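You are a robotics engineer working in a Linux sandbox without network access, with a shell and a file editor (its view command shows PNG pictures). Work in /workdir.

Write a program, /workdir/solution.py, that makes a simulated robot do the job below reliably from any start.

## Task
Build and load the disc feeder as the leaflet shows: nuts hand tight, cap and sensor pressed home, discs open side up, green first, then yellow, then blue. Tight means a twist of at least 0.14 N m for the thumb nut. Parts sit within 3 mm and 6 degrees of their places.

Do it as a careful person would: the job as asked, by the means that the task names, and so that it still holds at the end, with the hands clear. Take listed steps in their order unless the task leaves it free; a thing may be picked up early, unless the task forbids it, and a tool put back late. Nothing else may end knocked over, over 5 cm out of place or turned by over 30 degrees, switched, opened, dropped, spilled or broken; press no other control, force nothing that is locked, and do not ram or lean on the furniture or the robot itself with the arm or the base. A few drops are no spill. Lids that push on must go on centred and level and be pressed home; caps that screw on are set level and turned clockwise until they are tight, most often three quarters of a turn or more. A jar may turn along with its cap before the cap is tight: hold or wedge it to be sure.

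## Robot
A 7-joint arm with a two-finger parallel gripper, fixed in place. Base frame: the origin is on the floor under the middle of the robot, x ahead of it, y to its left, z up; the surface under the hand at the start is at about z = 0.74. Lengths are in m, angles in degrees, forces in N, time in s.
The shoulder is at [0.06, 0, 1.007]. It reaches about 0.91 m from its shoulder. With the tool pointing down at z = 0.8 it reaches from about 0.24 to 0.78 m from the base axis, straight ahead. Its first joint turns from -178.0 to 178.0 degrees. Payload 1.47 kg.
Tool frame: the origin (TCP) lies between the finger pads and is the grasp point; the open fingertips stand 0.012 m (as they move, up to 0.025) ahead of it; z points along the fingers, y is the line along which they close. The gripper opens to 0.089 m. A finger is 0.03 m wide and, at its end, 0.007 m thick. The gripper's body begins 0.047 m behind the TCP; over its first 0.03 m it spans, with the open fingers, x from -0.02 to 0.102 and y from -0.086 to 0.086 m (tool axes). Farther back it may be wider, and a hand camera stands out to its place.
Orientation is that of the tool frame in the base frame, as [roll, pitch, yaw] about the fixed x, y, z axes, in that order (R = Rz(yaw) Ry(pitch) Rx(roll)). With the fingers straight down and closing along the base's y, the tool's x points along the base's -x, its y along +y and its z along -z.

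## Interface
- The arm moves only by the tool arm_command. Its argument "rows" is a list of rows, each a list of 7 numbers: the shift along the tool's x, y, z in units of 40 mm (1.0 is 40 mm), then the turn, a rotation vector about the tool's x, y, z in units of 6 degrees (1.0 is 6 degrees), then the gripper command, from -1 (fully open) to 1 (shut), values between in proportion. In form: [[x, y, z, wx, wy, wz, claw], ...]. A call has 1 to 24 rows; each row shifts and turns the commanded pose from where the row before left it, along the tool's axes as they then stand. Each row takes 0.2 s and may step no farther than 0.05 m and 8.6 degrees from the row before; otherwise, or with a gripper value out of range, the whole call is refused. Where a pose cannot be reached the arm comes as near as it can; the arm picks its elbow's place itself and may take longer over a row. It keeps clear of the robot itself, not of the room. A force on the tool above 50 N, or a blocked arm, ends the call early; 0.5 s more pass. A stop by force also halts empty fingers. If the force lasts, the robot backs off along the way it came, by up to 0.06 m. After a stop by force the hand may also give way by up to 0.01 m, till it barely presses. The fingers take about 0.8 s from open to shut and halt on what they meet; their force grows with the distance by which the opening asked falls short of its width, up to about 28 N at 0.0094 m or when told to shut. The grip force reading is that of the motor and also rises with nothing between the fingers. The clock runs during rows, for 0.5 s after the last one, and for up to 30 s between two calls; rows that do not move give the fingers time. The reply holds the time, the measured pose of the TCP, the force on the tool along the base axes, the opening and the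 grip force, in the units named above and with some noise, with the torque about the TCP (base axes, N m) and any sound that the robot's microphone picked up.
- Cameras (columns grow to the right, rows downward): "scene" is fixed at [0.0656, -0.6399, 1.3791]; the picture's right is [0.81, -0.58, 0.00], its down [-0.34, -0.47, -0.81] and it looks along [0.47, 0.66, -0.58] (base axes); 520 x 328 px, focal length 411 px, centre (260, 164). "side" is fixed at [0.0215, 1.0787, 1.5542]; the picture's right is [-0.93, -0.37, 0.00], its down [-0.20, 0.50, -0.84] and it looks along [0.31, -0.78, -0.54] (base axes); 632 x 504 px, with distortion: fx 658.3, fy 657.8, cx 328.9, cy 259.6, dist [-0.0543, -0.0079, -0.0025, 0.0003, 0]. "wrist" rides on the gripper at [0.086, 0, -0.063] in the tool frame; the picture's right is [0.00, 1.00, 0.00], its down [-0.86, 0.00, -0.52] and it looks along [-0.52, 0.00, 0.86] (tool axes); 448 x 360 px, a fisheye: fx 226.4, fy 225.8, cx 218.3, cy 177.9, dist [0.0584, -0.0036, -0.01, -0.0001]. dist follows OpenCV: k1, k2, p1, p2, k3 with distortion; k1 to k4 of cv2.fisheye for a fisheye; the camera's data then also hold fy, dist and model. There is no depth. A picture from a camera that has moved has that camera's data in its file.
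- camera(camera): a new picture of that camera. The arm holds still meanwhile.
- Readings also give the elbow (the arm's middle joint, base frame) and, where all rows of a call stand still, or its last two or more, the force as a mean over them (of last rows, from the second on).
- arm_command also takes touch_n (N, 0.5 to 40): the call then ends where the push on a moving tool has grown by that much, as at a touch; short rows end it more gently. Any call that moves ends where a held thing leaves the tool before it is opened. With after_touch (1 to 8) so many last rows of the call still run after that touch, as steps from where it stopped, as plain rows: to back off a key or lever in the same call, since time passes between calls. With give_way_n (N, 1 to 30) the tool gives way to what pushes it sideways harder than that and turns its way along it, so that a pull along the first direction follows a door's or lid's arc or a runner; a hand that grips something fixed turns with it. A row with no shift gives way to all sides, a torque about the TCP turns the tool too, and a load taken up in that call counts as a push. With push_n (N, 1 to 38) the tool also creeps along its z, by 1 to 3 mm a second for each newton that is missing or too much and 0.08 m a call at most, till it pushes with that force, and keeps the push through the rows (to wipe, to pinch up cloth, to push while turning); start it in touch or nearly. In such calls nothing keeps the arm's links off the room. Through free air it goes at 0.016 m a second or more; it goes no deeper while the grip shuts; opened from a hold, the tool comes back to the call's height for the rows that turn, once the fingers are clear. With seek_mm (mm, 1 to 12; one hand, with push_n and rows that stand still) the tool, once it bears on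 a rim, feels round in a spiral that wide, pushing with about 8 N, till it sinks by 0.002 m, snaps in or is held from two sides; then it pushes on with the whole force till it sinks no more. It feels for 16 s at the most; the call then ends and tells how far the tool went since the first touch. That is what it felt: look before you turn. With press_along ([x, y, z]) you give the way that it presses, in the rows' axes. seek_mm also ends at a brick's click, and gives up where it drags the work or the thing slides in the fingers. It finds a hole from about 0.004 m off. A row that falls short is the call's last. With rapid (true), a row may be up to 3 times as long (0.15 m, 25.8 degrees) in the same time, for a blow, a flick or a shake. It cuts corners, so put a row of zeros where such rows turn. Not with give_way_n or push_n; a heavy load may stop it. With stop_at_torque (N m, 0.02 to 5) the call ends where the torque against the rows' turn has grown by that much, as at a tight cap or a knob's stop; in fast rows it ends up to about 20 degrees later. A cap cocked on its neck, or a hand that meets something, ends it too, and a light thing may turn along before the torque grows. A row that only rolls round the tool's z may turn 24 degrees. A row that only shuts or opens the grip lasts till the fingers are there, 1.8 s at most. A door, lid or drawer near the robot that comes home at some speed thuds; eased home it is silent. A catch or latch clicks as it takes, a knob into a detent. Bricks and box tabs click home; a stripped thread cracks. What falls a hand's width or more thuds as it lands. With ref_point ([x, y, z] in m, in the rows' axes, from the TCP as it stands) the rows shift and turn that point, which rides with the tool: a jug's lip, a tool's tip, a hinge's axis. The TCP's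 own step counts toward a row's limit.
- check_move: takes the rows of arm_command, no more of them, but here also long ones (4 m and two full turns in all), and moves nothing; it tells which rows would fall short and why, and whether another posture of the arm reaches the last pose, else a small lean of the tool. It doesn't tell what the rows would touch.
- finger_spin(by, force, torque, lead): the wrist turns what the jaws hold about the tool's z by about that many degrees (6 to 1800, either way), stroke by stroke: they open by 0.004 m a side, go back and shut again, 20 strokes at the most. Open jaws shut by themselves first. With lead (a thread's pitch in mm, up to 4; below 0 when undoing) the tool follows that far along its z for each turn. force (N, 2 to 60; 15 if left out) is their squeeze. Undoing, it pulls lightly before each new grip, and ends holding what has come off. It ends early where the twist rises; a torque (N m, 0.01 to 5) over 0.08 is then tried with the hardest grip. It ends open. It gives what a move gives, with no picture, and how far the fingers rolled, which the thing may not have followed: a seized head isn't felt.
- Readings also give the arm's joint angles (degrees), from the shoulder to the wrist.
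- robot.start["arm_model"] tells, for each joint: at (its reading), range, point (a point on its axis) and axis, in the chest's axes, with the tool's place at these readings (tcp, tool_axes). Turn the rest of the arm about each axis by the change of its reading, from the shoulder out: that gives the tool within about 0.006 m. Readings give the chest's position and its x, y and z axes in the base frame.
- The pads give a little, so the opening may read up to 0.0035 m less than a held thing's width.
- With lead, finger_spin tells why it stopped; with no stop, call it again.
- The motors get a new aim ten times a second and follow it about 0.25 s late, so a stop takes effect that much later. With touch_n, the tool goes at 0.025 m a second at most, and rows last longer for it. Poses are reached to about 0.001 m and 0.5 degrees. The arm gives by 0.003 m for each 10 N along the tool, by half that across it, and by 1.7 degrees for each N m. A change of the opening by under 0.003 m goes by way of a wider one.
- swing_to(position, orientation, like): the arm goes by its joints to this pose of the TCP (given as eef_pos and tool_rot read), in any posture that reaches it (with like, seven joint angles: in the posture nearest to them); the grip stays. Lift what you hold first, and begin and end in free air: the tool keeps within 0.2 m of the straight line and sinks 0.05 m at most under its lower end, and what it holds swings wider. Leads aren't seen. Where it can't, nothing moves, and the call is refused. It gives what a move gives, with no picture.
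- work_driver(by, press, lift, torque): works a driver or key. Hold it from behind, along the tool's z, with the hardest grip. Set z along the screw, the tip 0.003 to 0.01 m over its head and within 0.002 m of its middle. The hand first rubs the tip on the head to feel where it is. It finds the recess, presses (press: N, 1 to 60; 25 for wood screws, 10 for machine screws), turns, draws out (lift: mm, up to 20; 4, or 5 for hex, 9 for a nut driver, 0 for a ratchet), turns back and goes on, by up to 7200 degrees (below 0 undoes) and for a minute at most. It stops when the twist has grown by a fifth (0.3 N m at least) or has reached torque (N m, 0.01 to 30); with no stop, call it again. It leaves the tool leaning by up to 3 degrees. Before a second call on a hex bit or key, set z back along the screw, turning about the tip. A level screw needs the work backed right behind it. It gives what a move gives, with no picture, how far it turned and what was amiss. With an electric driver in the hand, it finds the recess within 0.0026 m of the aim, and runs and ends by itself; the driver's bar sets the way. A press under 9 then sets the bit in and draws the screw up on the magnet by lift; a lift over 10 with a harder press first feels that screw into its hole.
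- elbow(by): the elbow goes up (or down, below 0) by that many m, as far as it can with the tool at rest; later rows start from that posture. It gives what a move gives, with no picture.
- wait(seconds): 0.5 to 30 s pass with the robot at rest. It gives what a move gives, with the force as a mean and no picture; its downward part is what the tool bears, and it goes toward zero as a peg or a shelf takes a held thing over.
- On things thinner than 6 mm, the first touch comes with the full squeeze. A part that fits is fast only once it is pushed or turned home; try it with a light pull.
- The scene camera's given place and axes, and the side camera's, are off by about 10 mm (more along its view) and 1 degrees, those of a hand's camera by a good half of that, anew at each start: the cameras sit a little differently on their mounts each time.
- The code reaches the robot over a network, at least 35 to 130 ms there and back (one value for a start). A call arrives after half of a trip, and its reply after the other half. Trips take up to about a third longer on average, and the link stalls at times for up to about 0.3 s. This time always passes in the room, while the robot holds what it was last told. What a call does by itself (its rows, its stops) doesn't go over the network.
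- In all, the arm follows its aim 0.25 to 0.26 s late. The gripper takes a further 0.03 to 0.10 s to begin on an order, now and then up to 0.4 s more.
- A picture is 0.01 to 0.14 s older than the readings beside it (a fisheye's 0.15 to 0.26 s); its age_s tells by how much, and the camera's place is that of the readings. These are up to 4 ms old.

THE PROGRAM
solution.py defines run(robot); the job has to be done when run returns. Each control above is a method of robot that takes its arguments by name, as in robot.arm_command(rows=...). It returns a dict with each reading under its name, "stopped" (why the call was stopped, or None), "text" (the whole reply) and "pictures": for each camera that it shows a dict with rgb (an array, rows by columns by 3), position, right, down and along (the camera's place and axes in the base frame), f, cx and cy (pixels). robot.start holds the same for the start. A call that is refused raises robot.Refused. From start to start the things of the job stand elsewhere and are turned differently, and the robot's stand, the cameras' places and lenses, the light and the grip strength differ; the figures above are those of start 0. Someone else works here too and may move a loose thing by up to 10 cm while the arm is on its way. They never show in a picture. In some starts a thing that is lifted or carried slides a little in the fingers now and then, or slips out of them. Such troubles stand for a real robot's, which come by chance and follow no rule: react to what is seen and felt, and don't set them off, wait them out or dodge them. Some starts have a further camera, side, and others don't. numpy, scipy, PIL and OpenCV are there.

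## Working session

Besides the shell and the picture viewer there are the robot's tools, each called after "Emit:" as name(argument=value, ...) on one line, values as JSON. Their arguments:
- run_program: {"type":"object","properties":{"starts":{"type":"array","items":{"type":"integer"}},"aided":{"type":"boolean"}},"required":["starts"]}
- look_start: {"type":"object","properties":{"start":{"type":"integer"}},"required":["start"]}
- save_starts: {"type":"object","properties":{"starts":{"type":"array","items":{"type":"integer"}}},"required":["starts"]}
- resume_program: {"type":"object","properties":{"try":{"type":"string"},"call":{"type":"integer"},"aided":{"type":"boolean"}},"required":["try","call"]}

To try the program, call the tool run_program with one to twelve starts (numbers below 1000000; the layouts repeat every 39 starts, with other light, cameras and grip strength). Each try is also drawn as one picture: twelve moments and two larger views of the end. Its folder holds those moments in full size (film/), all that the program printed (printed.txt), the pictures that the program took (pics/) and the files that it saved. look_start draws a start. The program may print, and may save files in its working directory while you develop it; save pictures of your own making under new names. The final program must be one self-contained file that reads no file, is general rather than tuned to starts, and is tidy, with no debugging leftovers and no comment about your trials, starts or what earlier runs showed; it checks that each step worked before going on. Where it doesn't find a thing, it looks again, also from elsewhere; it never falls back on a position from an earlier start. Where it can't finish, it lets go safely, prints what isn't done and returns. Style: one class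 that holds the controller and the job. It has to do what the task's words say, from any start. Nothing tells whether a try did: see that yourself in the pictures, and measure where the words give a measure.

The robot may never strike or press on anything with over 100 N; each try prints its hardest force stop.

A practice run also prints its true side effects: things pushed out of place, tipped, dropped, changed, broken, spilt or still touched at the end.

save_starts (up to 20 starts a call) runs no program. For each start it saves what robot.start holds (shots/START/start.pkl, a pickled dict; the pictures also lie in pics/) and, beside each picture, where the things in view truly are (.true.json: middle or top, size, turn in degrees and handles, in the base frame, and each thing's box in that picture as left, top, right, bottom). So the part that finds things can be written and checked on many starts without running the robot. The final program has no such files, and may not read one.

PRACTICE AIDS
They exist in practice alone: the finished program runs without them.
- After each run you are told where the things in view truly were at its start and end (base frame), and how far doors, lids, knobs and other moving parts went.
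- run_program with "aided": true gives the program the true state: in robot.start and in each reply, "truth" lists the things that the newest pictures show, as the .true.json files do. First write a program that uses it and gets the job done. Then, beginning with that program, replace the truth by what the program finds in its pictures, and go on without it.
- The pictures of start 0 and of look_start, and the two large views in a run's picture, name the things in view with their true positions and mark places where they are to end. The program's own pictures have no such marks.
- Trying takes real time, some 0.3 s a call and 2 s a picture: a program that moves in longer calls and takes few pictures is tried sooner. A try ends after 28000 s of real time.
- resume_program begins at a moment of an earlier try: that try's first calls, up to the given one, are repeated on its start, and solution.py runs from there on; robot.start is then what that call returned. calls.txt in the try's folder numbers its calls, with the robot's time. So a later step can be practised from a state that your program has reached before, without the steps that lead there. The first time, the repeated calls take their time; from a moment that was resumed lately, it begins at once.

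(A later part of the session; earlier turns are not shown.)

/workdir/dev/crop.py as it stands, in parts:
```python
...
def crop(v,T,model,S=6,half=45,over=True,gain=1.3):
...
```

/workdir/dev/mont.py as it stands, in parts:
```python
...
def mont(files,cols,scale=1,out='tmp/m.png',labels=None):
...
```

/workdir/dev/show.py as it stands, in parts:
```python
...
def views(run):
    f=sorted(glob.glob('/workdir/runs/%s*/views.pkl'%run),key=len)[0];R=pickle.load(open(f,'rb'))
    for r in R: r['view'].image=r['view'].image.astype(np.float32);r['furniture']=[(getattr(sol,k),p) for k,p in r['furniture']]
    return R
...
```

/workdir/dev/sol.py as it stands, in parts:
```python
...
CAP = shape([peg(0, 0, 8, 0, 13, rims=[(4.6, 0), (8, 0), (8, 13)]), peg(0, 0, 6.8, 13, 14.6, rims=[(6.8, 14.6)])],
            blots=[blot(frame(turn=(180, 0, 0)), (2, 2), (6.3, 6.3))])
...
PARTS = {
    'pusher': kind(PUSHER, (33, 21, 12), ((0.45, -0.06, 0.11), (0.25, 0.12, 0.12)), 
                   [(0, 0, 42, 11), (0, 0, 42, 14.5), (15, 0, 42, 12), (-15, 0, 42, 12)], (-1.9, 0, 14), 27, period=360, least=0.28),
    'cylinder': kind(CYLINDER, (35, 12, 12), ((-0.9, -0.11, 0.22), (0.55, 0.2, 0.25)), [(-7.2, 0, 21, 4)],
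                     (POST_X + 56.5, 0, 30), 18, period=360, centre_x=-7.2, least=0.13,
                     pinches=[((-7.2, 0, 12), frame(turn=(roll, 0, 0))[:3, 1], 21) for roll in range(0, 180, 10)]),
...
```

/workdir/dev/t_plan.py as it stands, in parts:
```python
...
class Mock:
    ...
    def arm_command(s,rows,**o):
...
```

```bash
cd /workdir; grep -n "^391 \|^384 \|^268 \|^272 " runs/029_start64/log.txt; grep -n "heard" runs/029_start64/log.txt | sed 's/\[.*\]//' | cut -c1-250; sed -n '388,393p' runs/029_start64/calls.txt | cut -c1-300; cat runs/029_start64/printed.txt; ls runs/029_start64/pics | tail -40 | head -40
```

```text
307:268 press<seat<put 11 {'push_n': 6} [482.5 257.8 818.4] F [-1.9 -0.9  5.6] gap 15.6 J [   2   33   16  104   31   70 -136]   
312:272 travel<point_at<press_home   [493.4 245.6 837.2] F [ 0.3 -0.6  1.8] gap 0.0 J [   0   33   16  101   30   74 -135] STOP the held thing left the tool; the commanded pose is now the measured one  dev 1
426:384 press<seat<put 11 {'push_n': 6} [470.  270.3 814.4] F [-4.1  0.1  5. ] gap 15.9 J [ 41  16  -5 125 -14  38  92]   
434:391 press_home<install<work 20 {'touch_n': 28} [477.  263.3 827.4] F [-0.6 -1.1  1.9] gap 0.0 J [ 29  16   3 122  -2  42 -12] STOP stopped in row 18: the force on the tool changed by as much as was asked; the commanded pose now lies on the row's line, as far along as the tool got   heard: snap
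210:185 press<seat<put 10 {'push_n': 6}     heard: snap
434:391 press_home<install<work 20 {'touch_n': 28}  STOP stopped in row 18: the force on the tool changed by as much as was asked; the commanded pose now lies on the row's line, as far along as the tool got   heard: snap
667:584 set_fingers<release<put 2      heard: thud
388 690.2 s swing_to
389 693.0 s swing_to
390 693.9 s swing_to
391 698.0 s arm_command
392 698.9 s arm_command
393 700.1 s arm_command
Trying again: the cylinder is not where it was.
Trying again: the held thing left the tool; the commanded pose is now the measured one.
The feeder is built and loaded.
619_wrist.json
619_wrist.png
628_wrist.json
628_wrist.png
631_wrist.json
631_wrist.png
640_wrist.json
640_wrist.png
652_wrist.json
652_wrist.png
657_wrist.json
657_wrist.png
662_wrist.json
662_wrist.png
672_wrist.json
672_wrist.png
681_wrist.json
681_wrist.png
686_wrist.json
686_wrist.png
691_wrist.json
691_wrist.png
705_wrist.json
705_wrist.png
708_wrist.json
708_wrist.png
717_wrist.json
717_wrist.png
725_wrist.json
725_wrist.png
730_wrist.json
730_wrist.png
735_wrist.json
735_wrist.png
745_wrist.json
745_wrist.png
748_wrist.json
748_wrist.png
757_wrist.json
757_wrist.png
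```

```bash
cd /workdir; cat dev/show.py | head -40; cat dev/crop.py | head -40; cat dev/src/2_shapes.py | sed -n 95,230p
```

```text
# usage: show.py RUN view numbers... ; overlays held part, places and feeder
from data import *
import sol
def views(run):
    f=sorted(glob.glob('/workdir/runs/%s*/views.pkl'%run),key=len)[0];R=pickle.load(open(f,'rb'))
    for r in R: r['view'].image=r['view'].image.astype(np.float32);r['furniture']=[(getattr(sol,k),p) for k,p in r['furniture']]
    return R
if __name__=='__main__':
    R=views(sys.argv[1]);ims=[];a=[x for x in sys.argv[2:] if x[0]!='-'];raw='-r' in sys.argv;full='-f' in sys.argv
    for k in map(int,a):
        r=R[k];v=r['view'];n=R[min(k+1,len(R)-1)]
        it=[(PARTS[m].model,p) for m,p in n['places'].items() if m!=r['held']]+[(FEEDER,r['feeder'])]
        if r['held']: it=[(PARTS[r['held']].model,v.tool@(n['in_hand'] if n['held']==r['held'] else r['in_hand']))]+it
        im=draw(v,[] if raw else it,2 if full else 3);ims.append(im[:640] if full else im[390:930,360:960])
    mont(ims,2 if full else 3,1,'tmp/a.png',a)
# crop.py out RUN:view:name ... raw|overlay close crops round a part
from show import *
def crop(v,T,model,S=6,half=45,over=True,gain=1.3):
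    c=apply(T,(model.low+model.high)/2);uv=project(v,apply(inverse(v.pose),c))[0]
    im=cv2.resize(np.clip(v.image[:,:,::-1]*gain,0,255).astype(np.uint8),None,fx=S,fy=S,interpolation=cv2.INTER_CUBIC)
    if over:
        f=match_edges(v,model,T,[],1.5)
        if f is not None:
            for q,o,k in zip(project(v,f.points)[0],f.offset,f.sharpness):
                x,y=np.round((q+0.5)*S-0.5).astype(int);im[y:y+2,x:x+2]=(0,255,0) if abs(o)<0.6 and k>.2 else (0,0,255)
    im=cv2.copyMakeBorder(im,half*S,half*S,half*S,half*S,0);x,y=(uv*S).astype(int)
    return im[y:y+2*half*S,x:x+2*half*S]
def part_views(R,name,who=('pick','check_hold')):
    out=[]
    for k,r in enumerate(R):
        n=R[min(k+1,len(R)-1)];v=r['view']
        if r['who'] not in who: continue
        if r['held']==name: T=v.tool@(n['in_hand'] if n['held']==name else r['in_hand'])
        elif r['held'] is None and name in n['places'] and name not in r['fitted'] and distance(n['places'][name],v.tool)<25: T=n['places'][name]
        else: continue
        out.append((k,v,T))
    return out
if __name__=='__main__':
    ims=[];name=sys.argv[1];half=int(sys.argv[2])
    for run in sys.argv[3:]:
        if run[0]=='-': continue
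        for k,v,T in part_views(views(run),name)[:4]:
            ims.append(crop(v,T,PARTS[name].model,max(2,220//half),half,'-r' not in sys.argv))
    mont(ims,4,1,'tmp/a.png')
    return np.vstack(edges)


def hides(model, points, eye, margin=-0.15):
    """Which of the points the model, grown by the margin, hides from the eye, all in the model's frame."""
    hidden = np.zeros(len(points), bool)
    for part in [] if model.clear and margin < 0 else model.solids:
        start = apply(part.inward, points)
        ray = apply(part.inward, eye) - start + 1e-9
        half = part.half + margin
        bounds = np.stack([(-half - start) / ray, (half - start) / ray])
        enter, leave = np.maximum(bounds.min(0).max(1), 0), np.minimum(bounds.max(0).min(1), 1)
        if part.is_round:
            square = (ray[:, :2] ** 2).sum(1)
            middle = -(start[:, :2] * ray[:, :2]).sum(1) / square
            chord = np.sqrt(np.maximum(middle ** 2 - ((start[:, :2] ** 2).sum(1) - half[0] ** 2) / square, 0))
            enter, leave = np.maximum(enter, middle - chord), np.minimum(leave, middle + chord)
        hit = enter < leave
        if part.bore:
            widest = np.maximum(*[np.hypot(*(start + ray * t[:, None])[:, :2].T) for t in (enter, leave)])
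            hit &= widest > part.bore - margin
        hidden |= hit
    return hidden


def gap_to(model, points):
    """The distance from each point to the model, below zero inside it."""
    least = np.full(len(points), np.inf)
    for part in model.solids:
        local = np.abs(apply(part.inward, points))
        radial = np.hypot(local[:, 0], local[:, 1])
        if part.is_round:
            local = np.c_[radial, radial * 0, local[:, 2]]
        beyond = local - part.half
        gap = np.linalg.norm(np.maximum(beyond, 0), axis=1) + np.minimum(beyond.max(1), 0)
        least = np.minimum(least, np.maximum(gap, part.bore - radial) if part.bore else gap)
    return least


def clearance(points, things, limit):
    """The least distance from the points to the things (model, pose), up to limit."""
    for model, pose in things:
        local = apply(inverse(pose), points)
        local = local[((local > model.low - limit) & (local < model.high + limit)).all(1)]
        if len(local):
            limit = min(limit, gap_to(model, local).min())
    return limit


def skyline(things, floor, margin=0):
    """A function that gives the greatest height within the margin round each point."""
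    def cells(points):
        return tuple(np.clip(points[..., axis] / 3 + 400, 0, 799).astype(int) for axis in (0, 1))

    heights = np.full((800, 800), floor, np.float32)
    for model, pose in things:
        points = apply(pose, model.skin)
        np.maximum.at(heights, cells(points), points[:, 2].astype(np.float32))
    heights = cv2.dilate(heights, cv2.getStructuringElement(cv2.MORPH_ELLIPSE, (2 * (margin // 3) + 1,) * 2))
    return lambda points: heights[cells(points)]


POST_X, STUD_X, STUD_Y = -133.9, 57.3, 49.05

FEEDER = shape(
    [block(-148.3, 148.3, -64.5, 64.5, 0, 13.9),
     block(-41.8, -36.1, -28.7, 28.7, 13.9, 21, outline=[]), block(143.3, 149.2, -28.7, 28.7, 13.9, 21, outline=[]),
     peg(POST_X, 0, 6.9, 13.9, 38), peg(POST_X, 0, 4, 38, 54.6),
     peg(117.2, 46.17, 3.75, 13.9, 21.5), peg(133, 46.17, 2.56, 13.9, 21.5)]
    + [block(x - 6.8, x + 6.8, -11.8, 11.8, 13.9, 29.3) for x in (-113.85, -56.06)]
    + [block(-41.8, 149.2, side * 21.9, side * 28.7, 13.9, 21, outline=[]) for side in (-1, 1)]
    + [block(28.4, 85.7, side * 21.9, side * 62.7, 13.9, 40.4) for side in (-1, 1)]
    + [block(-90, -67, side * 64.5, side * 86, 0, 6, outline=[]) for side in (-1, 1)]
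    + [peg(STUD_X, side * STUD_Y, 3, 40.4, 63.8) for side in (-1, 1)],
    [loop(rectangle(-83.8, -14.1, -54.85, -41.2), 14.2)]
    + [loop(wall, z) for wall in (rectangle(-41.8, 149.2, -28.7, 28.7), rectangle(-36.1, 143.3, -21.9, 21.9))
       for z in (13.9, 21)])
PUSHER = shape([block(-33, 33, -20.8, 20.8, 0, 23.5,
                      outline=[(-33, -20.8), (33, -20.8), (33, -12), (29, 0), (33, 12), (33, 20.8), (-33, 20.8)]),
                peg(-19, 0, 3.8, 23.5, 36.5)])
CYLINDER = shape([block(x0, x1, -11.8, 11.8, 0.2, 24.2) for x0, x1 in ((-42.5, -29.8), (15.3, 27.7))]
                 + [block(-48, -42.5, -5, 5, 7.5, 16.4, outline=[]), rod(-29.8, 15.3, 12, 10.5), rod(27.7, 47, 12, 3)]
                 + [peg(x, 0, 9.6, 7.5, 16.4, bore=4.4) for x in (-56.5, 56.5)]
                 + [peg(x, 0, 4.2, 24.2, 35, rims=[(4.2, 33.4), (4.2, 35), (2.2, 35)]) for x in (-36.3, 21.6)])
BRIDGE = shape([block(-29.1, 29.1, -63, 63, 0, 7, bore=21.4, outline=[]),
                block(-29.1, 29.1, -63, 63, 7, 16, bore=26.8, outline=[])],
               [block(-29.1, 29.1, -63, 63, 0, 16).edges, circle(0, 0, 26.8, 16), circle(0, 0, 21.4, 0)]
               + [circle(0, y, 3.35, z) for y in (-STUD_Y, STUD_Y) for z in (0, 16)])
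SENSOR = shape([block(-16, 16, -10, 10, 0, 34)],
               [moved(frame(turn=(90, 0, 0)), loop(rectangle(-10, 10, 11, 25.6), 10)),
                circle(-7.9, 0, 4, 0), circle(7.9, 0, 2.8, 0)],
               [blot(frame((0, -10, 18.3), (90, 0, 0)), (7.5, 5.5), (13.5, 11.5))]
               + [blot(frame((x, 0, 0), (180, 0, 0)), (1.5, 1.5), (6, 6)) for x in (-7.9, 7.9)])
CAP = shape([peg(0, 0, 8, 0, 13, rims=[(4.6, 0), (8, 0), (8, 13)]), peg(0, 0, 6.8, 13, 14.6, rims=[(6.8, 14.6)])],
            blots=[blot(frame(turn=(180, 0, 0)), (2, 2), (6.3, 6.3))])
NUT = shape([peg(0, 0, 10.8, 0, 11.9, bore=3.2)])
TUBE = shape([peg(0, 0, 25.1, 0, 79.7, bore=21.3)], clear=True)
DISC = shape([peg(0, 0, 19.8, 0.5, 24, bore=15.2, rims=[(19.8, 0.5), (19.8, 24), (15.2, 24), (15.2, 4.8)]),
              peg(0, 0, 15.5, 0.5, 4.8, rims=[])], blots=[blot(frame((0, 0, 24)), (11, 11), (17.5, 17.5))])
LEAFLET = shape([solid(frame((0, side * 47, 132), (side * 20, 0, 0)), (210, 1.5, 141), False, 0, NO_EDGES)
                 for side in (-1, 1)],
                [loop(rectangle(-210, 210, -96.5, 96.5), 0.5)]
                + [stroke((x, y, 0.5), (x, 0, 265)) for x in (-210, 210) for y in (-96.5, 96.5)], spacing=8)
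LEAFLET_FOOT = shape([block(-210, 210, 0, 14, -4, 2, outline=[])], [stroke((-210, 0, 2), (210, 0, 2))])


def tray(length, width, height):
    x, y = length / 2, width / 2
    return shape([block(-x, x, -y, y, 0, 4, outline=[])]
                 + [block(side * (x - 5), side * x, -y, y, 0, height, outline=[]) for side in (-1, 1)]
                 + [block(-x, x, side * (y - 5), side * y, 0, height, outline=[]) for side in (-1, 1)],
                 [loop(rectangle(2 - x, x - 2, 2 - y, y - 2), height)])


TRAY, DEEP_TRAY = tray(200, 280, 12), tray(220, 280, 30)


def fingertip(gap):
    """How far the fingertips stand ahead of the TCP."""
    return np.sqrt(57 ** 2 - (gap / 2 - 9) ** 2) - 31.8


@lru_cache(None)
def fingers(gap):
    """The fingers with their links at this opening, in the tool's frame."""
    tip, inner = fingertip(gap), gap / 2
    return shape([block(-x, x, side * (inner + y0), side * (inner + y1), tip - back, tip - front, outline=[])
                  for side in (-1, 1) for x, y0, y1, front, back in
                  ((15, 0, 7, 0, 38), (15, 0, 12, 12, 45), (17, -4, 19, 38, 70), (15, 19, 42, 58, 88))], spacing=6)


PALM = shape([block(-20, 20, -52, 52, -77, -47), block(-38, 38, -56, 56, -150, -77), block(-54, -38, -22, 22, -125, -77),
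              block(68, 104, -19, 19, -85, -47), block(38, 84, -10, 10, -125, -70), peg(0, 0, 48, -295, -150)],
             spacing=14)
FOREARM = shape([rod(-200, 30, 0, 46)], spacing=22)
```

```bash
cd /workdir; cat > /tmp/c.py <<'E'
import sys; sys.path.insert(0,'/workdir/dev')
from crop import *
ims=[];lab=[]
R=views('029_start64')
for k in (48,63,65,67,68,70,71,72):
    r=R[k];v=r['view'];T=r['feeder']@PARTS['cap'].goal
    ims.append(crop(v,T,CAP,5,38,False));lab.append(str(k))
for run in ('029_start63','029_start65','029_start61','029_start58'):
    R=views(run)
    k=[i for i,r in enumerate(R) if r['who']=='is_home' and r['name']=='cap'][-1];r=R[k]
    ims.append(crop(r['view'],r['feeder']@PARTS['cap'].goal,CAP,5,38,False));lab.append(run[4:])
mont(ims,4,1,'tmp/a.png',lab)
E
OMP_NUM_THREADS=1 python3 /tmp/c.py
```

```text
(no output)
```

View /workdir/tmp/a.png

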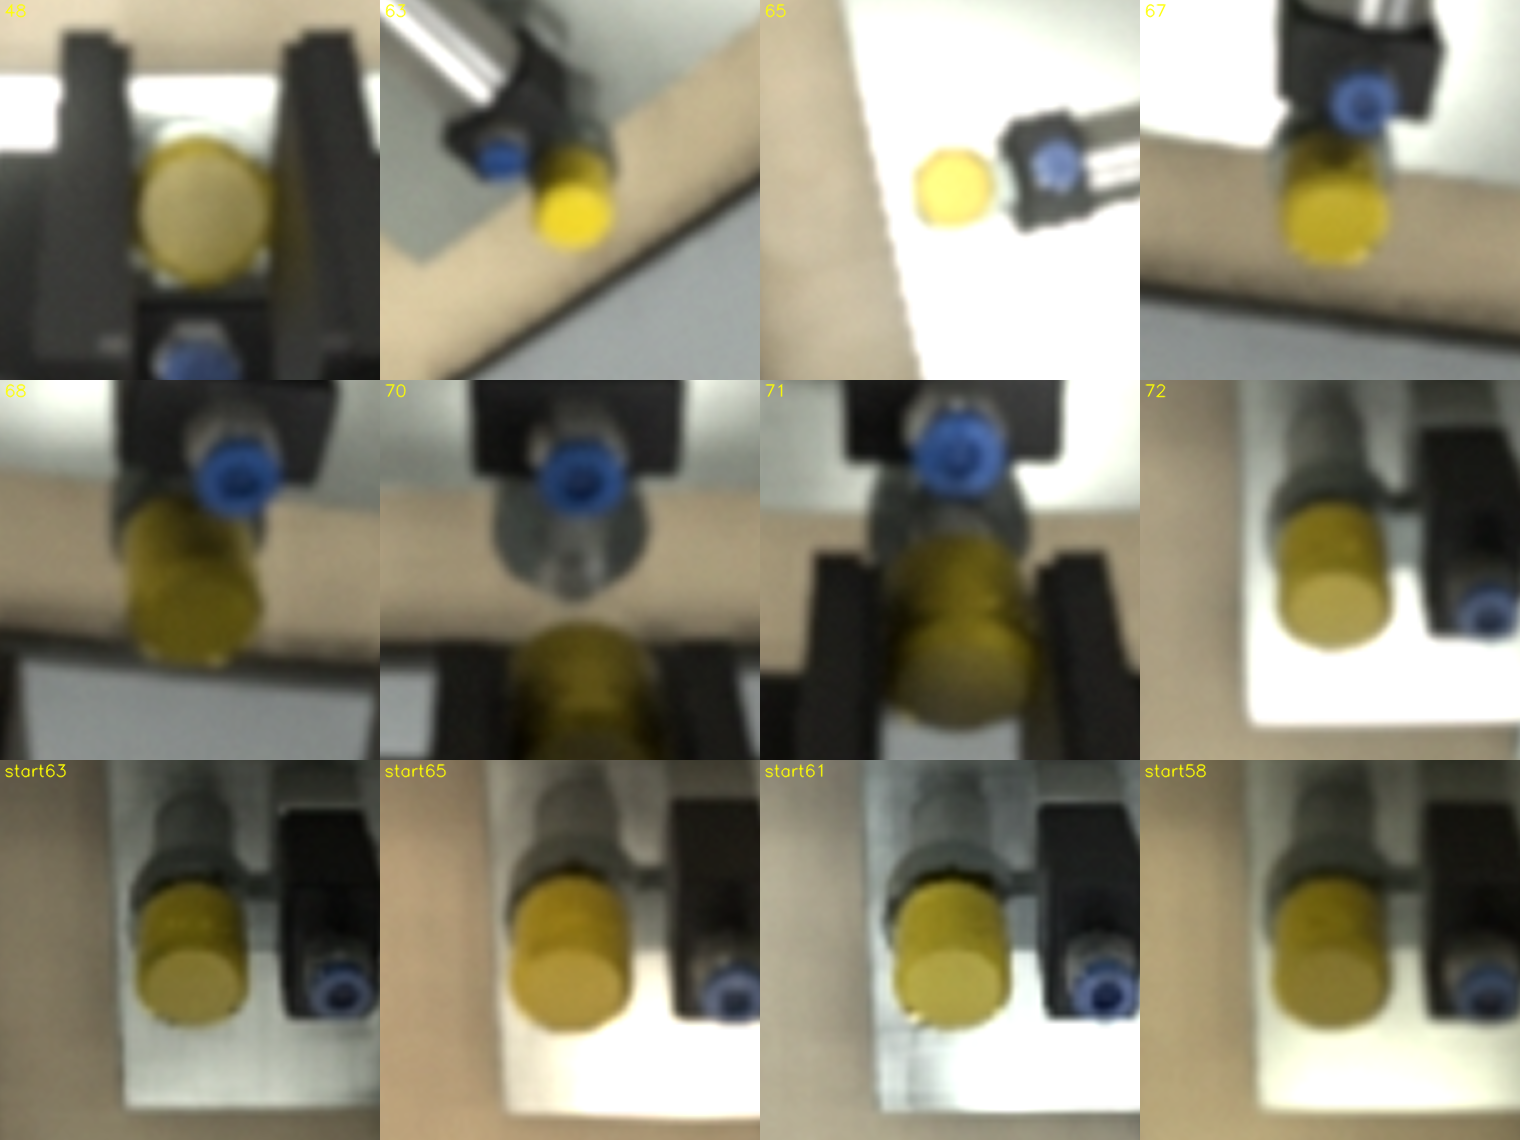

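```bash
cd /workdir; cp solution.py tmp/solution_029.py; cat > solution.py <<'E'
import numpy as np
def run(robot):
    r = robot.start
    print('start', r['eef_pos'], r['tool_rot'], r['finger_gap'])
    for k, n in enumerate((10, 28, 38)):
        r = robot.arm_command(rows=[[0,0,1/40,0,0,0,1]]*24, touch_n=n)
        print(n, r['eef_pos'], r['contact_force'], r['text'][-200:])
        r = robot.arm_command(rows=[[0,0,-4/40,0,0,0,1]]*2)
        print('  up', r['eef_pos'], r['contact_force'])
    r = robot.arm_command(rows=[[0,0,-20/40,0,0,0,1]]*2)
E
```

```text
(no output)
```

Emit:
resume_program(try="029_start64", call=392)

```text
start 64: the program ran to its end; ended at 717 s after 7 calls; force stops 0; side effects: none; picture: runs/030_start64/film.png
truly, at the start (base frame, m): pusher block middle [0.463, 0.08, 0.759], turned -146.0 degrees; air cylinder middle [0.276, 0.304, 0.761], turned -157.0 degrees; magazine bridge middle [0.765, 0.011, 0.752], turned -41.0 degrees; magazine tube middle [0.757, 0.213, 0.78], turned 151.0 degrees; test disc middle [0.507, 0.011, 0.752], turned -28.0 degrees; test disc middle [0.491, 0.581, 0.752], turned 59.0 degrees; test disc middle [0.559, 0.385, 0.752], turned 55.0 degrees; light sensor middle [0.679, 0.228, 0.757], turned 14.0 degrees; thumb nut middle [0.676, -0.205, 0.746], turned 149.0 degrees; thumb nut middle [0.376, 0.059, 0.746], turned -145.0 degrees; pivot cap middle [0.537, 0.527, 0.748], turned 30.0 degrees; kitting tray middle [0.766, -0.052, 0.746], turned -44.0 degrees
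truly, at the end (base frame, m): pusher block middle [0.571, 0.169, 0.773], turned -45.0 degrees; air cylinder middle [0.517, 0.223, 0.787], turned -45.0 degrees; magazine bridge middle [0.612, 0.128, 0.789], turned -45.0 degrees; magazine tube middle [0.757, 0.213, 0.78], turned 151.0 degrees; test disc middle [0.507, 0.011, 0.752], turned -28.0 degrees; test disc middle [0.491, 0.581, 0.752], turned 59.0 degrees; test disc middle [0.559, 0.385, 0.752], turned 55.0 degrees; light sensor middle [0.692, 0.112, 0.771], turned -45.0 degrees; thumb nut middle [0.676, -0.205, 0.746], turned 149.0 degrees; thumb nut middle [0.376, 0.059, 0.746], turned -145.0 degrees; pivot cap middle [0.477, 0.263, 0.796], turned 111.0 degrees; kitting tray middle [0.345, 0.352, 0.746], turned -45.0 degrees; leaflet middle [0.767, 0.415, 0.873], turned -43.0 degrees; linen tray middle [0.151, 0.511, 0.755], turned -45.0 degrees; kitting tray middle [0.766, -0.052, 0.746], turned -44.0 degrees
start [0.4762, 0.2628, 0.8358] [179.9, -0.1, 44.7] 0.0
10 [0.4762, 0.2628, 0.8275] [-1.2, -0.2, 0.6] [1.0, 0.0, 0.0], [0.0, 1.0, 0.0], [0.0, 0.0, 1.0]]
stopped in row 15: the force on the tool changed by as much as was asked; the commanded pose now lies on the row's line, as far along as the tool got
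  up [0.4762, 0.263, 0.8355] [0.6, -0.4, 0.3]
28 [0.477, 0.2631, 0.8275] [-0.9, -0.9, 1.1] [1.0, 0.0, 0.0], [0.0, 1.0, 0.0], [0.0, 0.0, 1.0]]
stopped in row 24: the force on the tool changed by as much as was asked; the commanded pose now lies on the row's line, as far along as the tool got
  up [0.4763, 0.2625, 0.8345] [-0.4, -0.3, 0.4]
38 [0.4774, 0.2628, 0.8272] [-10.3, -9.0, 30.0] 709, 0.0645, 1.2745]
joints allow a turn about the tool's z of: [230.0, -200.0]
chest position: [-0.0006, -0.0003, 1.0071]
chest axes: [[1.0, 0.0, 0.0007], [0.0, 1.0, 0.0004], [-0.0007, -0.0004, 1.0]]
  up [0.4775, 0.2628, 0.8273] [-3.9, -4.0, 14.8]
```

```bash
cd /workdir; cp tmp/solution_029.py solution.py; grep -n "no clear way" runs/029_start45/log.txt | head; grep -n "== install" runs/029_start45/log.txt
```

```text
371:  # MISHAP there is no clear way for the hand
406:  # MISHAP there is no clear way for the hand
441:  # MISHAP there is no clear way for the hand
463:  # MISHAP there is no clear way for the hand
486:  # MISHAP there is no clear way for the hand
61:== install pusher cpu 52
108:== install cylinder cpu 59
147:== install sensor cpu 74
190:== install bridge cpu 81
227:== install cap cpu 89
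274:== install first nut cpu 100
621:== install second nut cpu 419
673:== install tube cpu 428
709:== install green disc cpu 437
753:== install yellow disc cpu 447
805:== install blue disc cpu 458
```

```bash
cd /workdir; cat dev/replay.py; cat dev/t_why.py; cat dev/t_plan.py; cat dev/ed.py; cat dev/sum.sh
```

```text
from show import *
import sol
def state(R,k):
    r=R[k];A=Assembler(SimpleNamespace(start=dict(eef_pos=[.45,0,1.0],tool_rot=[180,0,0],finger_gap=.0888)))
    T=r['view'].tool;A.reading=dict(eef_pos=T[:3,3]/1e3,tool_rot=Rotation.from_matrix(T[:3,:3]).as_euler('xyz',degrees=True),finger_gap=r['view'].gap/1e3);A.aim=T
    A.feeder=r['feeder'];A.bench_colour=r['bench'];A.places=dict(r['places']);A.held,A.in_hand,A.width=r['held'],r['in_hand'],r['width']
    A.leaflet=[f for f in r['furniture'] if f[0] is LEAFLET];A.furniture=[f for f in r['furniture'] if f[0] is not LEAFLET]
    A.left=list(PARTS)[list(PARTS).index(r['name'] or 'pusher'):]
    A.note=lambda *w: print('  #',*w)
    return A
from t_plan import *
st,n=int(sys.argv[1]),sys.argv[2]
R,A=world(st);A._name=n;p=PARTS[n];P=A.places[n]
for m in list(PARTS)[:list(PARTS).index(n)]: A.places[m]=A.feeder@PARTS[m].goal
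print(st,n,'r',radius_of(P[:3,3]),'az',azimuth(P[:3,3]),'in feeder',(inverse(A.feeder)@P)[:3,3],'in leaflet',(inverse(A.leaflet[0][1])@P)[:3,3],'leaflet seen',any(t['name']=='leaflet' for t in layout(st)),'leaflet normal vs az',wrap(yaw_of(A.leaflet[0][1])+90-azimuth(P[:3,3])))
G=righting_grips(p,P,740);print(len(G),'grips')
rows=[]
for c,ih,w in G:
    t=P@inverse(ih);cl=[clearance(hull(t,w,w+7),[q],30) for q in A.things(but=n)]
    rows.append((round(min(cl),1),int(np.argmin(cl))==len(cl)-1,round(c),round(180-lean_of(t)),round(twist_of(t)),round(stretch(t)),ih[:3,3].round(),A.rate(n,P,ih,w,(7,12,20))))
for r in sorted(rows,key=lambda r:-r[0])[:5]: print(r)
# planner and flow on all layouts from the true places, with a kinematic mock
from replay import *
import json,time,sol
def layout(st):
    T={}
    for f in glob.glob('/workdir/shots/%d/pics/*.true.json'%st):
        d=json.load(open(f))
        for t in (d if isinstance(d,list) else d['things']): T[(t['name'],round(t['centre'][0],2),round(t['centre'][1],2))]=t
    return list(T.values())
FE=pickle.load(open('/workdir/tmp/feed0.pkl','rb'))
class Mock:
    Refused=KeyError
    def __init__(s): s.T=hand((450,0,1050),0);s.q=posture(s.T);s.gap=OPEN;s.start=s.read();s.calls=0;s.low=(99,'');s.far=0;s.swings=0;s.j=np.zeros(7);s.high=0
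    def read(s,stop=None): return dict(eef_pos=s.T[:3,3]/1e3,tool_rot=Rotation.from_matrix(s.T[:3,:3]).as_euler('xyz',degrees=True),finger_gap=s.gap/1e3,stopped=stop,text='snap',contact_force=[0,0,0],**{'joint angles':list(s.q)})
    def check(s,who):
        A=s.A;P=hull(s.T,s.gap)
        if who!='travel': s.q,m=solve(s.T,s.q);s.far+=m>1;return
        c=min(clearance(P,A.things(),10),P[:,2].min()-740+9)
        if c<s.low[0]: s.low=(round(float(c),1),A._name+':'+sys._getframe(4).f_code.co_name)
        s.j=np.maximum(s.j,np.abs(s.q))
        if A.held:
            P=apply(s.T@A.in_hand,PARTS[A.held].corners);c=clearance(P,A.things(),10)+3
            if c<s.low[0]: s.low=(round(float(c),1),A._name+':cargo')
    def arm_command(s,rows,**o):
        s.calls+=1
        for r in rows:
            assert np.linalg.norm(r[:3])*40<=50 and np.linalg.norm(r[3:6])*6<=8.6,r
            s.T=s.T@frame(np.array(r[:3])*40,np.array(r[3:6])*6);g=OPEN*(1-r[6])/2
            w=s.A.width if s.A.held else s.A._w if sys._getframe(3).f_code.co_name=='pick' and sys._getframe(2).f_code.co_name=='set_fingers' else 0
            s.gap=max(g,w);s.check('rows')
        if 'push_n' in o: s.T=s.A._seat
        return s.read()
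    def swing_to(s,position,orientation,like):
        s.calls+=1;s.swings+=1;T=frame(np.array(position)*1e3,Rotation.from_euler('xyz',orientation,degrees=True).as_rotvec(degrees=True));q0=s.q;q1,m=solve(T,like);s.far+=m>1
        who=sys._getframe(2).f_code.co_name
        for t in np.linspace(0,1,int(np.abs(q1-q0).max()/3)+2)[1:]: s.q=q0+(q1-q0)*t;s.T=forward(s.q)[0];s.check(who)
        s.T=T;s.q=q1;return s.read()
    def wait(s,seconds): return s.read()
    def finger_spin(s,**o): s.gap=32;return s.read('twist')
class Blind(Assembler):
    def look(s): return SimpleNamespace(tool=s.tool)
    def inspect(s,name): pass
    def check_hold(s): return 0
    def is_home(s,name): s.places[name]=s.feeder@PARTS[name].goal;return True
    def plan_grip(s,name): g=Assembler.plan_grip(s,name);s._w=g[1];return g
    def seat(s,name,goal): s._seat=goal@inverse(s.in_hand);return Assembler.seat(s,name,goal)
    def note(s,*w):
        if w[0]=='grip' and w[-1]>1: s.story.append('%s:tilt%.0f'%(s._name[:6],w[-1]))
        if w[0]=='park': s.story.append('%s:park(%.0f,%.0f)'%(s._name[:6],w[3],w[5]))
        if w[0]=='MISHAP': s.story.append(str(w[1]))
sol.fit=lambda model,start,*a,**k: SimpleNamespace(pose=start,support=1,merit=1)
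def world(st):
    R=Mock();A=R.A=Blind(R);A.story=[];_,x,y,yaw=FE[st];W=A.feeder=level(x*1e3,y*1e3,740,yaw);L=layout(st);A.furniture=[(FEEDER,W)]
    names={'pusher block':['pusher'],'air cylinder':['cylinder'],'magazine bridge':['bridge'],'magazine tube':['tube'],'test disc':['green disc','yellow disc','blue disc'],'light sensor':['sensor'],'thumb nut':['first nut','second nut'],'pivot cap':['cap']}
    for t in L:
        P=level(t['centre'][0]*1e3,t['centre'][1]*1e3,t['foot_top_z'][0]*1e3,t['yaw'])
        if t['name']=='leaflet': A.leaflet=[(LEAFLET,P)]
        elif t['name']=='kitting tray': A.furniture.append((TRAY,P))
        elif names.get(t['name']): A.places[names[t['name']].pop(0)]=P
    if not A.leaflet: A.leaflet=[(LEAFLET,W@level(0,310,0))]
    return R,A
if __name__=='__main__':
  for st in map(int,sys.argv[1:]):
    R,A=world(st);t=time.time()
    for n in PARTS:
        A._name=n;A.left=list(PARTS)[list(PARTS).index(n):]
        if n not in A.places: A.places[n]=A.feeder@PARTS[n].goal;A.story.append('('+n+')');continue
        try: A.install(n)
        except RuntimeError as e: A.story.append('FATAL %s'%e);A.held=None;A.places[n]=A.feeder@PARTS[n].goal
    print(st,'calls',R.calls,R.swings,'low',R.low,'far',R.far,'j3,5',R.j[[2,4]].round(),A.story,'%.0fs'%(time.time()-t),flush=True)
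# tiny editing helper
class F:
    def __init__(s,n):
        import glob;s.p=glob.glob('/workdir/dev/src/%s_*.py'%n)[0] if isinstance(n,int) else n;s.s=open(s.p).read()
    def rep(s,a,b):
        assert s.s.count(a)==1,(s.s.count(a),a);s.s=s.s.replace(a,b);s.save()
    def cut(s,a,b,new):
        assert s.s.count(a)==1,(s.s.count(a),a);i=s.s.index(a);j=s.s.index(b,i+1);s.s=s.s[:i]+new+s.s[j:];s.save()
    def save(s): open(s.p,'w').write(s.s)
#!/bin/sh
# short account of runs: sum.sh 013
for d in /workdir/runs/$1*; do echo "== $(basename $d) $(tail -1 $d/log.txt) calls $(grep -c '^[0-9]' $d/log.txt) maxdev $(grep -o 'dev [0-9]*' $d/log.txt | cut -d' ' -f2 | sort -n | tail -3 | tr '\n' ' ') seeks $(grep -c '# seek' $d/log.txt)"; grep "STOP\|REFUSED\|Error\|MISHAP\|FATAL\|FORCED\|SHORT\|# park\|# fallen\|heard: [^s]" $d/log.txt | grep -v "rose to the torque\|it sank and bears" | sed 's/; the commanded.*//;s/ F \[[^]]*\]//;s/ J \[[^]]*\]//;s/  */ /g' | cut -c1-${2:-170} | head -${3:-14}; done
```

```bash
cd /workdir; sed -n 274,620p runs/029_start45/log.txt | grep -v "travel<\|^  view" | cut -c1-230
```

```text
== install first nut cpu 100
  # settle first nut 0.72 46.70 rival 0.72 46.70 lean 0.00 0.00 [ 0.05 -0.15 -0.05]
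  # newest 0.71
  # grip [ 0.   -0.   27.66] [-155.88  -90.     -0.  ] 22 20 twist -7.04 lean 0.00
246 set_fingers<reach_for<approach 2  [352.8 118.6 832.2] F [-0.6 -0.8  0.9] gap 41.6 J [ 22 -16   1 158   0  38   7]   
  # settle first nut 0.72 52.72 rival 0.72 52.72 lean 0.01 0.01 [-0.05 -0.09  0.02]
  # newest 0.71
251 pick<install<work   [353.  118.9 787.6] F [ 0.1 -0.9  0.2] gap 41.6 J [ 21  -7   1 160   0  27   7]   dev 0
252 pick<install<work 3 {'touch_n': 6} [352.3 118.4 767.8] F [ 0.3  0.  -1.5] gap 41.6 J [ 21  -3   1 160   0  22   7]   
253 set_fingers<pick<install 2  [352.2 118.5 767.8] F [ 0.   0.  -0.6] gap 21.9 J [ 21  -3   1 161   0  22   7]   
  # gripped 0.74 [-0.18  0.12  0.  ] [-0.48 -0.03 -0.08]
256 pick<install<work 3 {'touch_n': 14} [352.6 118.4 780.7] F [ 0.2 -0.2 -1.3] gap 11.8 J [ 21  -6   1 160   0  25   7]   
  # MISHAP the held thing left the tool; the commanded pose is now the measured one
259 recover<install<work 2 {'touch_n': 15} [352.5 118.3 792.2] F [-0.5 -0.9  0. ] gap 9.2 J [ 21  -8   1 160   0  28   7]   
266 set_fingers<hover<look_from 2  [346.7  70.9 919.4] F [-0.9 -0.1  0.2] gap 88.8 J [ 12 -32   2 154   1  58 111]   
  # tray 1 0.39 0.75 4.25 5.68
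  # tray 2 0.68 0.91 60.68 0.93
  # tray 3 0.52 0.85 100.62 1.36
  # settle first nut 0.74 26.41 rival 0.74 26.41 lean 0.00 0.00 [-0.03 -0.03  0.22]
  # settle first nut 0.74 26.43 rival 0.74 26.43 lean 0.00 0.00 [-0.04 -0.02  0.22]
  # settle first nut 0.74 26.65 rival 0.74 26.65 lean 0.00 0.00 [-0.06  0.04  0.23]
  # fallen first nut [((0.74), (0.19), (0.75), ([355., 119., 746.]), 0), ((0.74), (0.19), (0.75), ([355., 119., 746.]), 0), ((0.74), (0.19), (0.75), ([355., 119., 746.]), 0)]
  # settle first nut 0.71 28.88 rival 0.71 28.88 lean 0.00 0.00 [ 0.16 -0.1  -0.02]
  # newest 0.66
  # grip [ 0.   -0.   27.66] [-173.87   46.59    0.  ] 22 20 twist -3.96 lean 0.00
285 set_fingers<reach_for<approach 2  [354.5 119.4 832.1] F [-0.1 -0.1 -0.2] gap 41.7 J [ 21 -16   1 158   0  38   4]   
  # settle first nut 0.70 33.10 rival 0.70 33.10 lean 0.01 0.01 [-0.1 -0.   0.1]
  # newest 0.70
290 pick<install<work   [354.4 119.4 787.5] F [-0.5 -0.2 -0.3] gap 41.7 J [ 21  -7   2 160   0  27   4]   dev 0
291 pick<install<work 3 {'touch_n': 6} [354.4 118.6 767.8] F [-0.1 -0.6 -0.2] gap 41.7 J [ 20  -2   2 160   0  22   4]   
292 set_fingers<pick<install 2  [354.3 118.6 767.8] F [ 0.2  0.  -0.1] gap 22.0 J [ 20  -2   2 160   0  22   4]   
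  # gripped 0.71 [-0.12  0.11  0.  ] [-0.25 -0.26  0.  ]
295 pick<install<work 4 {'touch_n': 14} [354.6 119.4 779.2] F [-1.1  0.  -1.7] gap 22.0 J [ 20  -5   2 160   0  25   4]   
  # MISHAP the held thing left the tool; the commanded pose is now the measured one
301 recover<install<work 2 {'touch_n': 15} [433.7 170.6 861.3] F [-0.9  0.2  0. ] gap 10.1 J [ 22  -2   3 139   0  43  -1]   
305 set_fingers<hover<look_from 2  [429.7 122.7 919.3] F [ 0.   0.4 -0.3] gap 88.6 J [ 17 -12   1 138   0  54 114]   
  # tray 1 0.82 0.79 10.20 0.69
  # tray 2 0.83 0.87 57.75 0.30
  # tray 3 0.81 0.86 117.57 0.43
  # settle first nut 0.52 10.50 rival 0.52 10.50 lean 90.00 90.00 [ 0.7  -0.37  1.06]
  # settle first nut 0.52 10.50 rival 0.52 10.50 lean 90.00 90.00 [ 0.85 -0.55  0.73]
  # settle first nut 0.52 10.50 rival 0.52 10.50 lean 90.00 90.00 [ 0.85 -0.55  0.73]
  # fallen first nut [((0.52), (0.07), (0.72), ([418., 201., 751.]), 90), ((0.52), (0.07), (0.72), ([418., 201., 751.]), 90), ((0.52), (0.07), (0.72), ([418., 201., 751.]), 90)]
  # MISHAP there is no clear way for the hand
324 recover<install<work 2 {'touch_n': 15} [395.2 198.5 931.4] F [ 0.2  0.2 -0.4] gap 88.6 J [  32  -13   -1  137    0   56 -114]   
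  # tray 1 0.70 0.78 7.99 1.72
  # tray 2 0.75 0.86 77.11 0.74
  # tray 3 0.78 0.86 106.74 0.86
  # settle first nut 0.63 15.83 rival 0.63 15.83 lean 90.00 90.00 [ -6.27 -10.17   0.36]
  # settle first nut 0.63 15.86 rival 0.63 15.86 lean 90.00 90.00 [ -6.32 -10.15   0.41]
  # settle first nut 0.63 15.86 rival 0.63 15.86 lean 90.00 90.00 [ -6.32 -10.15   0.41]
  # fallen first nut [((0.63), (0.11), (0.66), ([418., 201., 751.]), 90), ((0.63), (0.11), (0.66), ([418., 201., 751.]), 90), ((0.63), (0.11), (0.66), ([418., 201., 751.]), 90)]
  # settle first nut 0.56 14.64 rival 0.56 14.64 lean 90.00 90.00 [-0.06  0.34  0.03]
  # newest 0.59
  # grip [ 5.3   0.   25.04] [154.29   0.   -92.71] 22.00 7 twist 29.12 lean 28.00
352 set_fingers<reach_for<approach 2  [394.8 164.1 832.8] F [ 0.5  0.1 -0.2] gap 29.5 J [ 65 -16 -40 163  43   8 -76]   
  # MISHAP there is no clear way for the hand
354 recover<install<work 3 {'touch_n': 15} [395.3 164.2 844.6] F [ 0.5  0.3 -0.1] gap 29.5 J [ 57 -18 -34 164  37  10 -70]   
367 set_fingers<hover<look_from 2  [420.8 158.2 919.1] F [-0.1  0.   0.5] gap 88.9 J [ 21 -11   3 137   1  54 113]   
  # tray 1 0.70 0.73 7.80 1.96
  # tray 2 0.83 0.85 75.50 0.20
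  # tray 3 0.77 0.87 105.10 0.84
  # settle first nut 0.63 16.50 rival 0.63 16.50 lean 90.00 90.00 [ -6.43 -10.04   0.05]
  # settle first nut 0.63 16.50 rival 0.63 16.50 lean 90.00 90.00 [ -6.43 -10.04   0.05]
  # settle first nut 0.63 16.54 rival 0.63 16.54 lean 90.00 90.00 [-0.11  0.04  0.17]
  # fallen first nut [((0.63), (0.12), (0.64), ([418., 201., 751.]), 90), ((0.63), (0.12), (0.64), ([418., 201., 751.]), 90), ((0.63), (0.12), (0.64), ([418., 201., 751.]), 90)]
  # MISHAP there is no clear way for the hand
386 recover<install<work 2 {'touch_n': 15} [379.7 230.3 931.6] F [-1.2  0.6  0.2] gap 88.9 J [  36  -12    0  136    0   56 -114]   
  # tray 1 0.72 0.76 7.61 1.34
  # tray 2 0.84 0.87 78.82 0.30
  # tray 3 0.79 0.87 108.00 0.73
  # settle first nut 0.63 15.82 rival 0.63 15.82 lean 90.00 90.00 [ -6.29 -10.12   0.18]
  # settle first nut 0.63 15.83 rival 0.63 15.83 lean 90.00 90.00 [ -6.34 -10.15   0.17]
  # settle first nut 0.63 15.83 rival 0.63 15.83 lean 90.00 90.00 [ -6.34 -10.15   0.17]
  # fallen first nut [((0.63), (0.11), (0.66), ([418., 201., 751.]), 90), ((0.63), (0.11), (0.66), ([418., 201., 751.]), 90), ((0.63), (0.11), (0.66), ([418., 201., 751.]), 90)]
  # MISHAP there is no clear way for the hand
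405 recover<install<work 2 {'touch_n': 15} [373.2 220.5 931. ] F [-0.4  0.5  0.7] gap 88.9 J [  35  -14    0  138    0   56 -114]   
  # tray 1 0.65 0.84 9.08 2.09
  # tray 2 0.80 0.85 76.37 0.70
  # tray 3 0.78 0.89 112.03 0.90
  # settle first nut 0.60 14.34 rival 0.60 14.34 lean 90.00 90.00 [-6.47 -9.99 -0.26]
  # settle first nut 0.60 14.49 rival 0.60 14.49 lean 90.00 90.00 [ -6.46 -10.    -0.27]
  # settle first nut 0.60 14.49 rival 0.60 14.49 lean 90.00 90.00 [ -6.46 -10.    -0.27]
  # fallen first nut [((0.6), (0.1), (0.67), ([418., 201., 751.]), 90), ((0.6), (0.1), (0.67), ([418., 201., 751.]), 90), ((0.6), (0.1), (0.67), ([418., 201., 751.]), 90)]
  # MISHAP there is no clear way for the hand
425 recover<install<work 2 {'touch_n': 15} [373.3 221.1 931.1] F [0.7 0.6 0.8] gap 88.9 J [  36  -14    0  138    0   56 -114]   
  # tray 1 0.65 0.68 6.30 2.06
  # tray 2 0.77 0.84 75.43 0.60
  # tray 3 0.78 0.86 105.50 0.73
  # settle first nut 0.64 16.27 rival 0.64 16.27 lean 90.00 90.00 [ -6.19 -10.18   0.02]
  # settle first nut 0.64 16.34 rival 0.64 16.34 lean 90.00 90.00 [ 0.27 -0.13  0.32]
  # settle first nut 0.63 16.19 rival 0.63 16.19 lean 90.00 90.00 [ 0.15 -0.08  0.26]
  # fallen first nut [((0.64), (0.12), (0.68), ([418., 201., 751.]), 90), ((0.64), (0.12), (0.68), ([418., 201., 751.]), 90), ((0.63), (0.12), (0.68), ([418., 201., 751.]), 90)]
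  # settle first nut 0.63 18.32 rival 0.63 18.32 lean 90.00 90.00 [ 6.36 10.18 -0.05]
  # newest 0.62
  # grip [ 5.91 -0.   24.43] [-129.86  -17.1   108.96] 22.00 7 twist 28.41 lean 17.96
451 set_fingers<reach_for<approach 2  [389.9 200.  838.7] F [0.  0.1 0.6] gap 28.6 J [ 24 -10   8 157 -23  18  -6]   
  # settle first nut 0.61 20.58 rival 0.61 20.58 lean 90.00 90.00 [ -6.28 -10.11   0.  ]
  # newest 0.55
  # replan
  # grip [-1.   -0.   24.52] [ 0. 90.  0.] 22.00 7 twist 29.42 lean 2.75
457 set_fingers<reach_for<approach 2  [404.1 200.1 795.6] F [0.2 0.1 0.6] gap 28.6 J [ 29   1  -1 154 -42  11   8]   
  # settle first nut 0.58 21.71 rival 0.58 21.71 lean 90.00 90.00 [-0.19  0.15  0.01]
  # newest 0.52
466 pick<install<work   [417.8 195.7 797.3] F [-0.4  0.2  0. ] gap 28.6 J [ 31   7  -3 140   5  34 -35]   dev 0
467 pick<install<work 3 {'touch_n': 6} [416.1 196.2 775.7] F [ 0.4 -0.6  0. ] gap 28.6 J [ 31  10  -3 141   6  31 -35]   
468 set_fingers<pick<install 2  [417.3 196.  775.8] F [ 0.  -0.4  0.3] gap 21.5 J [ 31  10  -3 141   6  31 -35]   
  # gripped 0.67 [ 0.11  0.05 -0.  ] [ 0.81 -0.31  0.17]
471 pick<install<work 3 {'touch_n': 14} [416.8 196.9 788.2] F [ 0.5 -0.3  0. ] gap 21.5 J [ 31   8  -3 140   5  33 -34]   
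  # hold 0.74 [-0.97 -0.03  0.93] [ 0. -0.  0.] 
  # hold 0.80 [-0.38 -0.04  0.12] [ 0.01 -2.1   0.  ] <
  # park [542.75   5.43 773.26] lean 47.50 part lean 44.61
487 park<install<work 5 {'touch_n': 3} [543.    5.7 772.6] F [-0.3  0.6 -0.3] gap 21.5 J [  2  31  -1 153   0 -51   0]   
488 set_fingers<release<park 2  [543.    5.6 772.6] F [-0.4 -0.9  0. ] gap 35.2 J [  1  31  -1 153  -1 -51   1]   
489 release<park<install 3  [527.6   5.1 786.8] F [ 0.2 -0.2 -0.5] gap 35.2 J [  1  27  -1 157  -1 -51   1]   
500 set_fingers<hover<approach 2  [564.1   6.  835.7] F [-0.2 -0.3 -0.1] gap 88.4 J [  2  16  -1 119   0  44   0]   
  # settle first nut 0.84 42.01 rival 0.84 42.01 lean 0.00 0.00 [-3.75 -6.35 -0.05]
  # newest 0.84
  # grip [ 0.   -0.   27.66] [  -0. -180.   -0.] 22 20 twist 0.65 lean 0.00
503 set_fingers<reach_for<approach 2  [564.1   6.  835.7] F [-0.2 -0.2  0.7] gap 41.4 J [  2  16  -1 119   0  44   0]   
  # settle first nut 0.85 49.93 rival 0.85 49.93 lean 0.01 0.01 [-0.1   0.17 -0.02]
  # newest 0.88
508 pick<install<work   [560.4  -0.6 790.7] F [ 0.4 -0.2 -0.1] gap 41.4 J [  1  21  -1 121   1  38  -1]   dev 0
509 pick<install<work 3 {'touch_n': 6} [560.3  -0.1 771.3] F [ 0.7  0.3 -0.5] gap 41.4 J [  1  24  -1 122   1  35  -1]   
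510 set_fingers<pick<install 2  [560.3  -0.2 771.4] F [-0.3 -0.3  0.6] gap 21.1 J [  1  24  -1 122   1  35  -1]   
  # gripped 0.97 [-0.48  0.11  0.  ] [-0.36  0.08  0.1 ]
513 pick<install<work 4 {'touch_n': 14} [560.5  -0.1 783.3] F [ 0.6  0.1 -0.4] gap 21.1 J [  1  22  -1 121   1  37  -1]   
  # hold 0.84 [0.   0.01 0.01] [-0.  0. -0.] <
  # hold 0.87 [0.19 0.   0.01] [-0.    0.77  0.  ] 
521 bring<put<install   [470.7 199.2 836.4] F [-0.1 -0.1  0.1] gap 21.1 J [ 26   9   0 130   0  41  -4]   dev 2
  # hold 0.81 [ 0.    0.01 -0.  ] [-0.  0. -0.] <
  # hold 0.83 [ 0.11  0.02 -0.  ] [-0.   0.5  0. ] 
524 press<seat<put 10 {'push_n': 6} [470.2 199.  830.3] F [-5.8 -1.3  7.1] gap 21.1 J [ 26   9   0 130   0  40  -4]   
  # seat [-0.97 -0.12  5.28] False
525 set_fingers<release<put 2  [470.1 199.  830.3] F [ 0.1 -0.4 -0.1] gap 30.1 J [ 26   9   0 130   0  40  -4]   
526 release<put<install 2  [471.1 199.1 847.3] F [ 0.5 -0.5 -0.3] gap 30.1 J [ 26   7   0 129   0  43  -4]   
527 set_fingers<tighten<install 2  [471.2 199.2 847.1] F [-0.2 -0.7 -1. ] gap 31.5 J [ 26   7   0 129   0  43  -4]   
529 tighten<install<work   [471.5 199.6 831.4] F [ 0.6  0.3 -0.6] gap 31.5 J [ 26   9   0 130   0  41   0]   dev 3
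530 tighten<install<work  {'by': 1440, 'force': 25, 'torque': 0.2, 'lead': 1.0} [471.2 199.4 828.1] F [0.7 0.2 0. ] gap 32.5 J [ 31  10  -5 130   2  41 158]   
  # spun [0.15 0.22 2.68] strokes: 7
531 tighten<install<work   [471.  199.4 828.1] F [ 0.4 -0.2 -0.6] gap 32.5 J [ 31  10  -5 130   2  40 159]   dev 1
532 tighten<install<work  {'by': 1440, 'force': 25, 'torque': 0.2, 'lead': 1.0} [470.9 199.3 825.9] F [-0.9  0.   0.3] gap 32.5 J [ 29  10  -3 130   1  40 160]   
  # spun [-0.15  0.12  0.48] strokes: 7
533 tighten<install<work   [470.9 199.4 826.8] F [-0.6  0.  -0.1] gap 32.5 J [ 29  10  -3 130   1  40 160]   dev 0
534 tighten<install<work  {'by': 1440, 'force': 25, 'torque': 0.2, 'lead': 1.0} [470.1 199.2 826.8] F [ 0.1 -0.6  0.6] gap 32.5 J [ 16  10  10 130  -3  40  18] STOP the twist at the wrist rose to the torque asked for  
  # spun [-0.95  0.02  1.38] stopped: the twist at the wrist rose to the torque asked for
535 tighten<install<work 3  [470.1 199.3 856.8] F [ 0.6  0.5 -0.5] gap 32.5 J [ 16   6  10 129  -2  45  17]   
536 install<work<run 3  [470.  199.8 881.2] F [ 0.4  0.2 -1.5] gap 88.6 J [ 16   4  11 128  -1  48  16]   
  # home first nut 0.84 [-0.05 -0.03 -0.3   0.2 ]
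```

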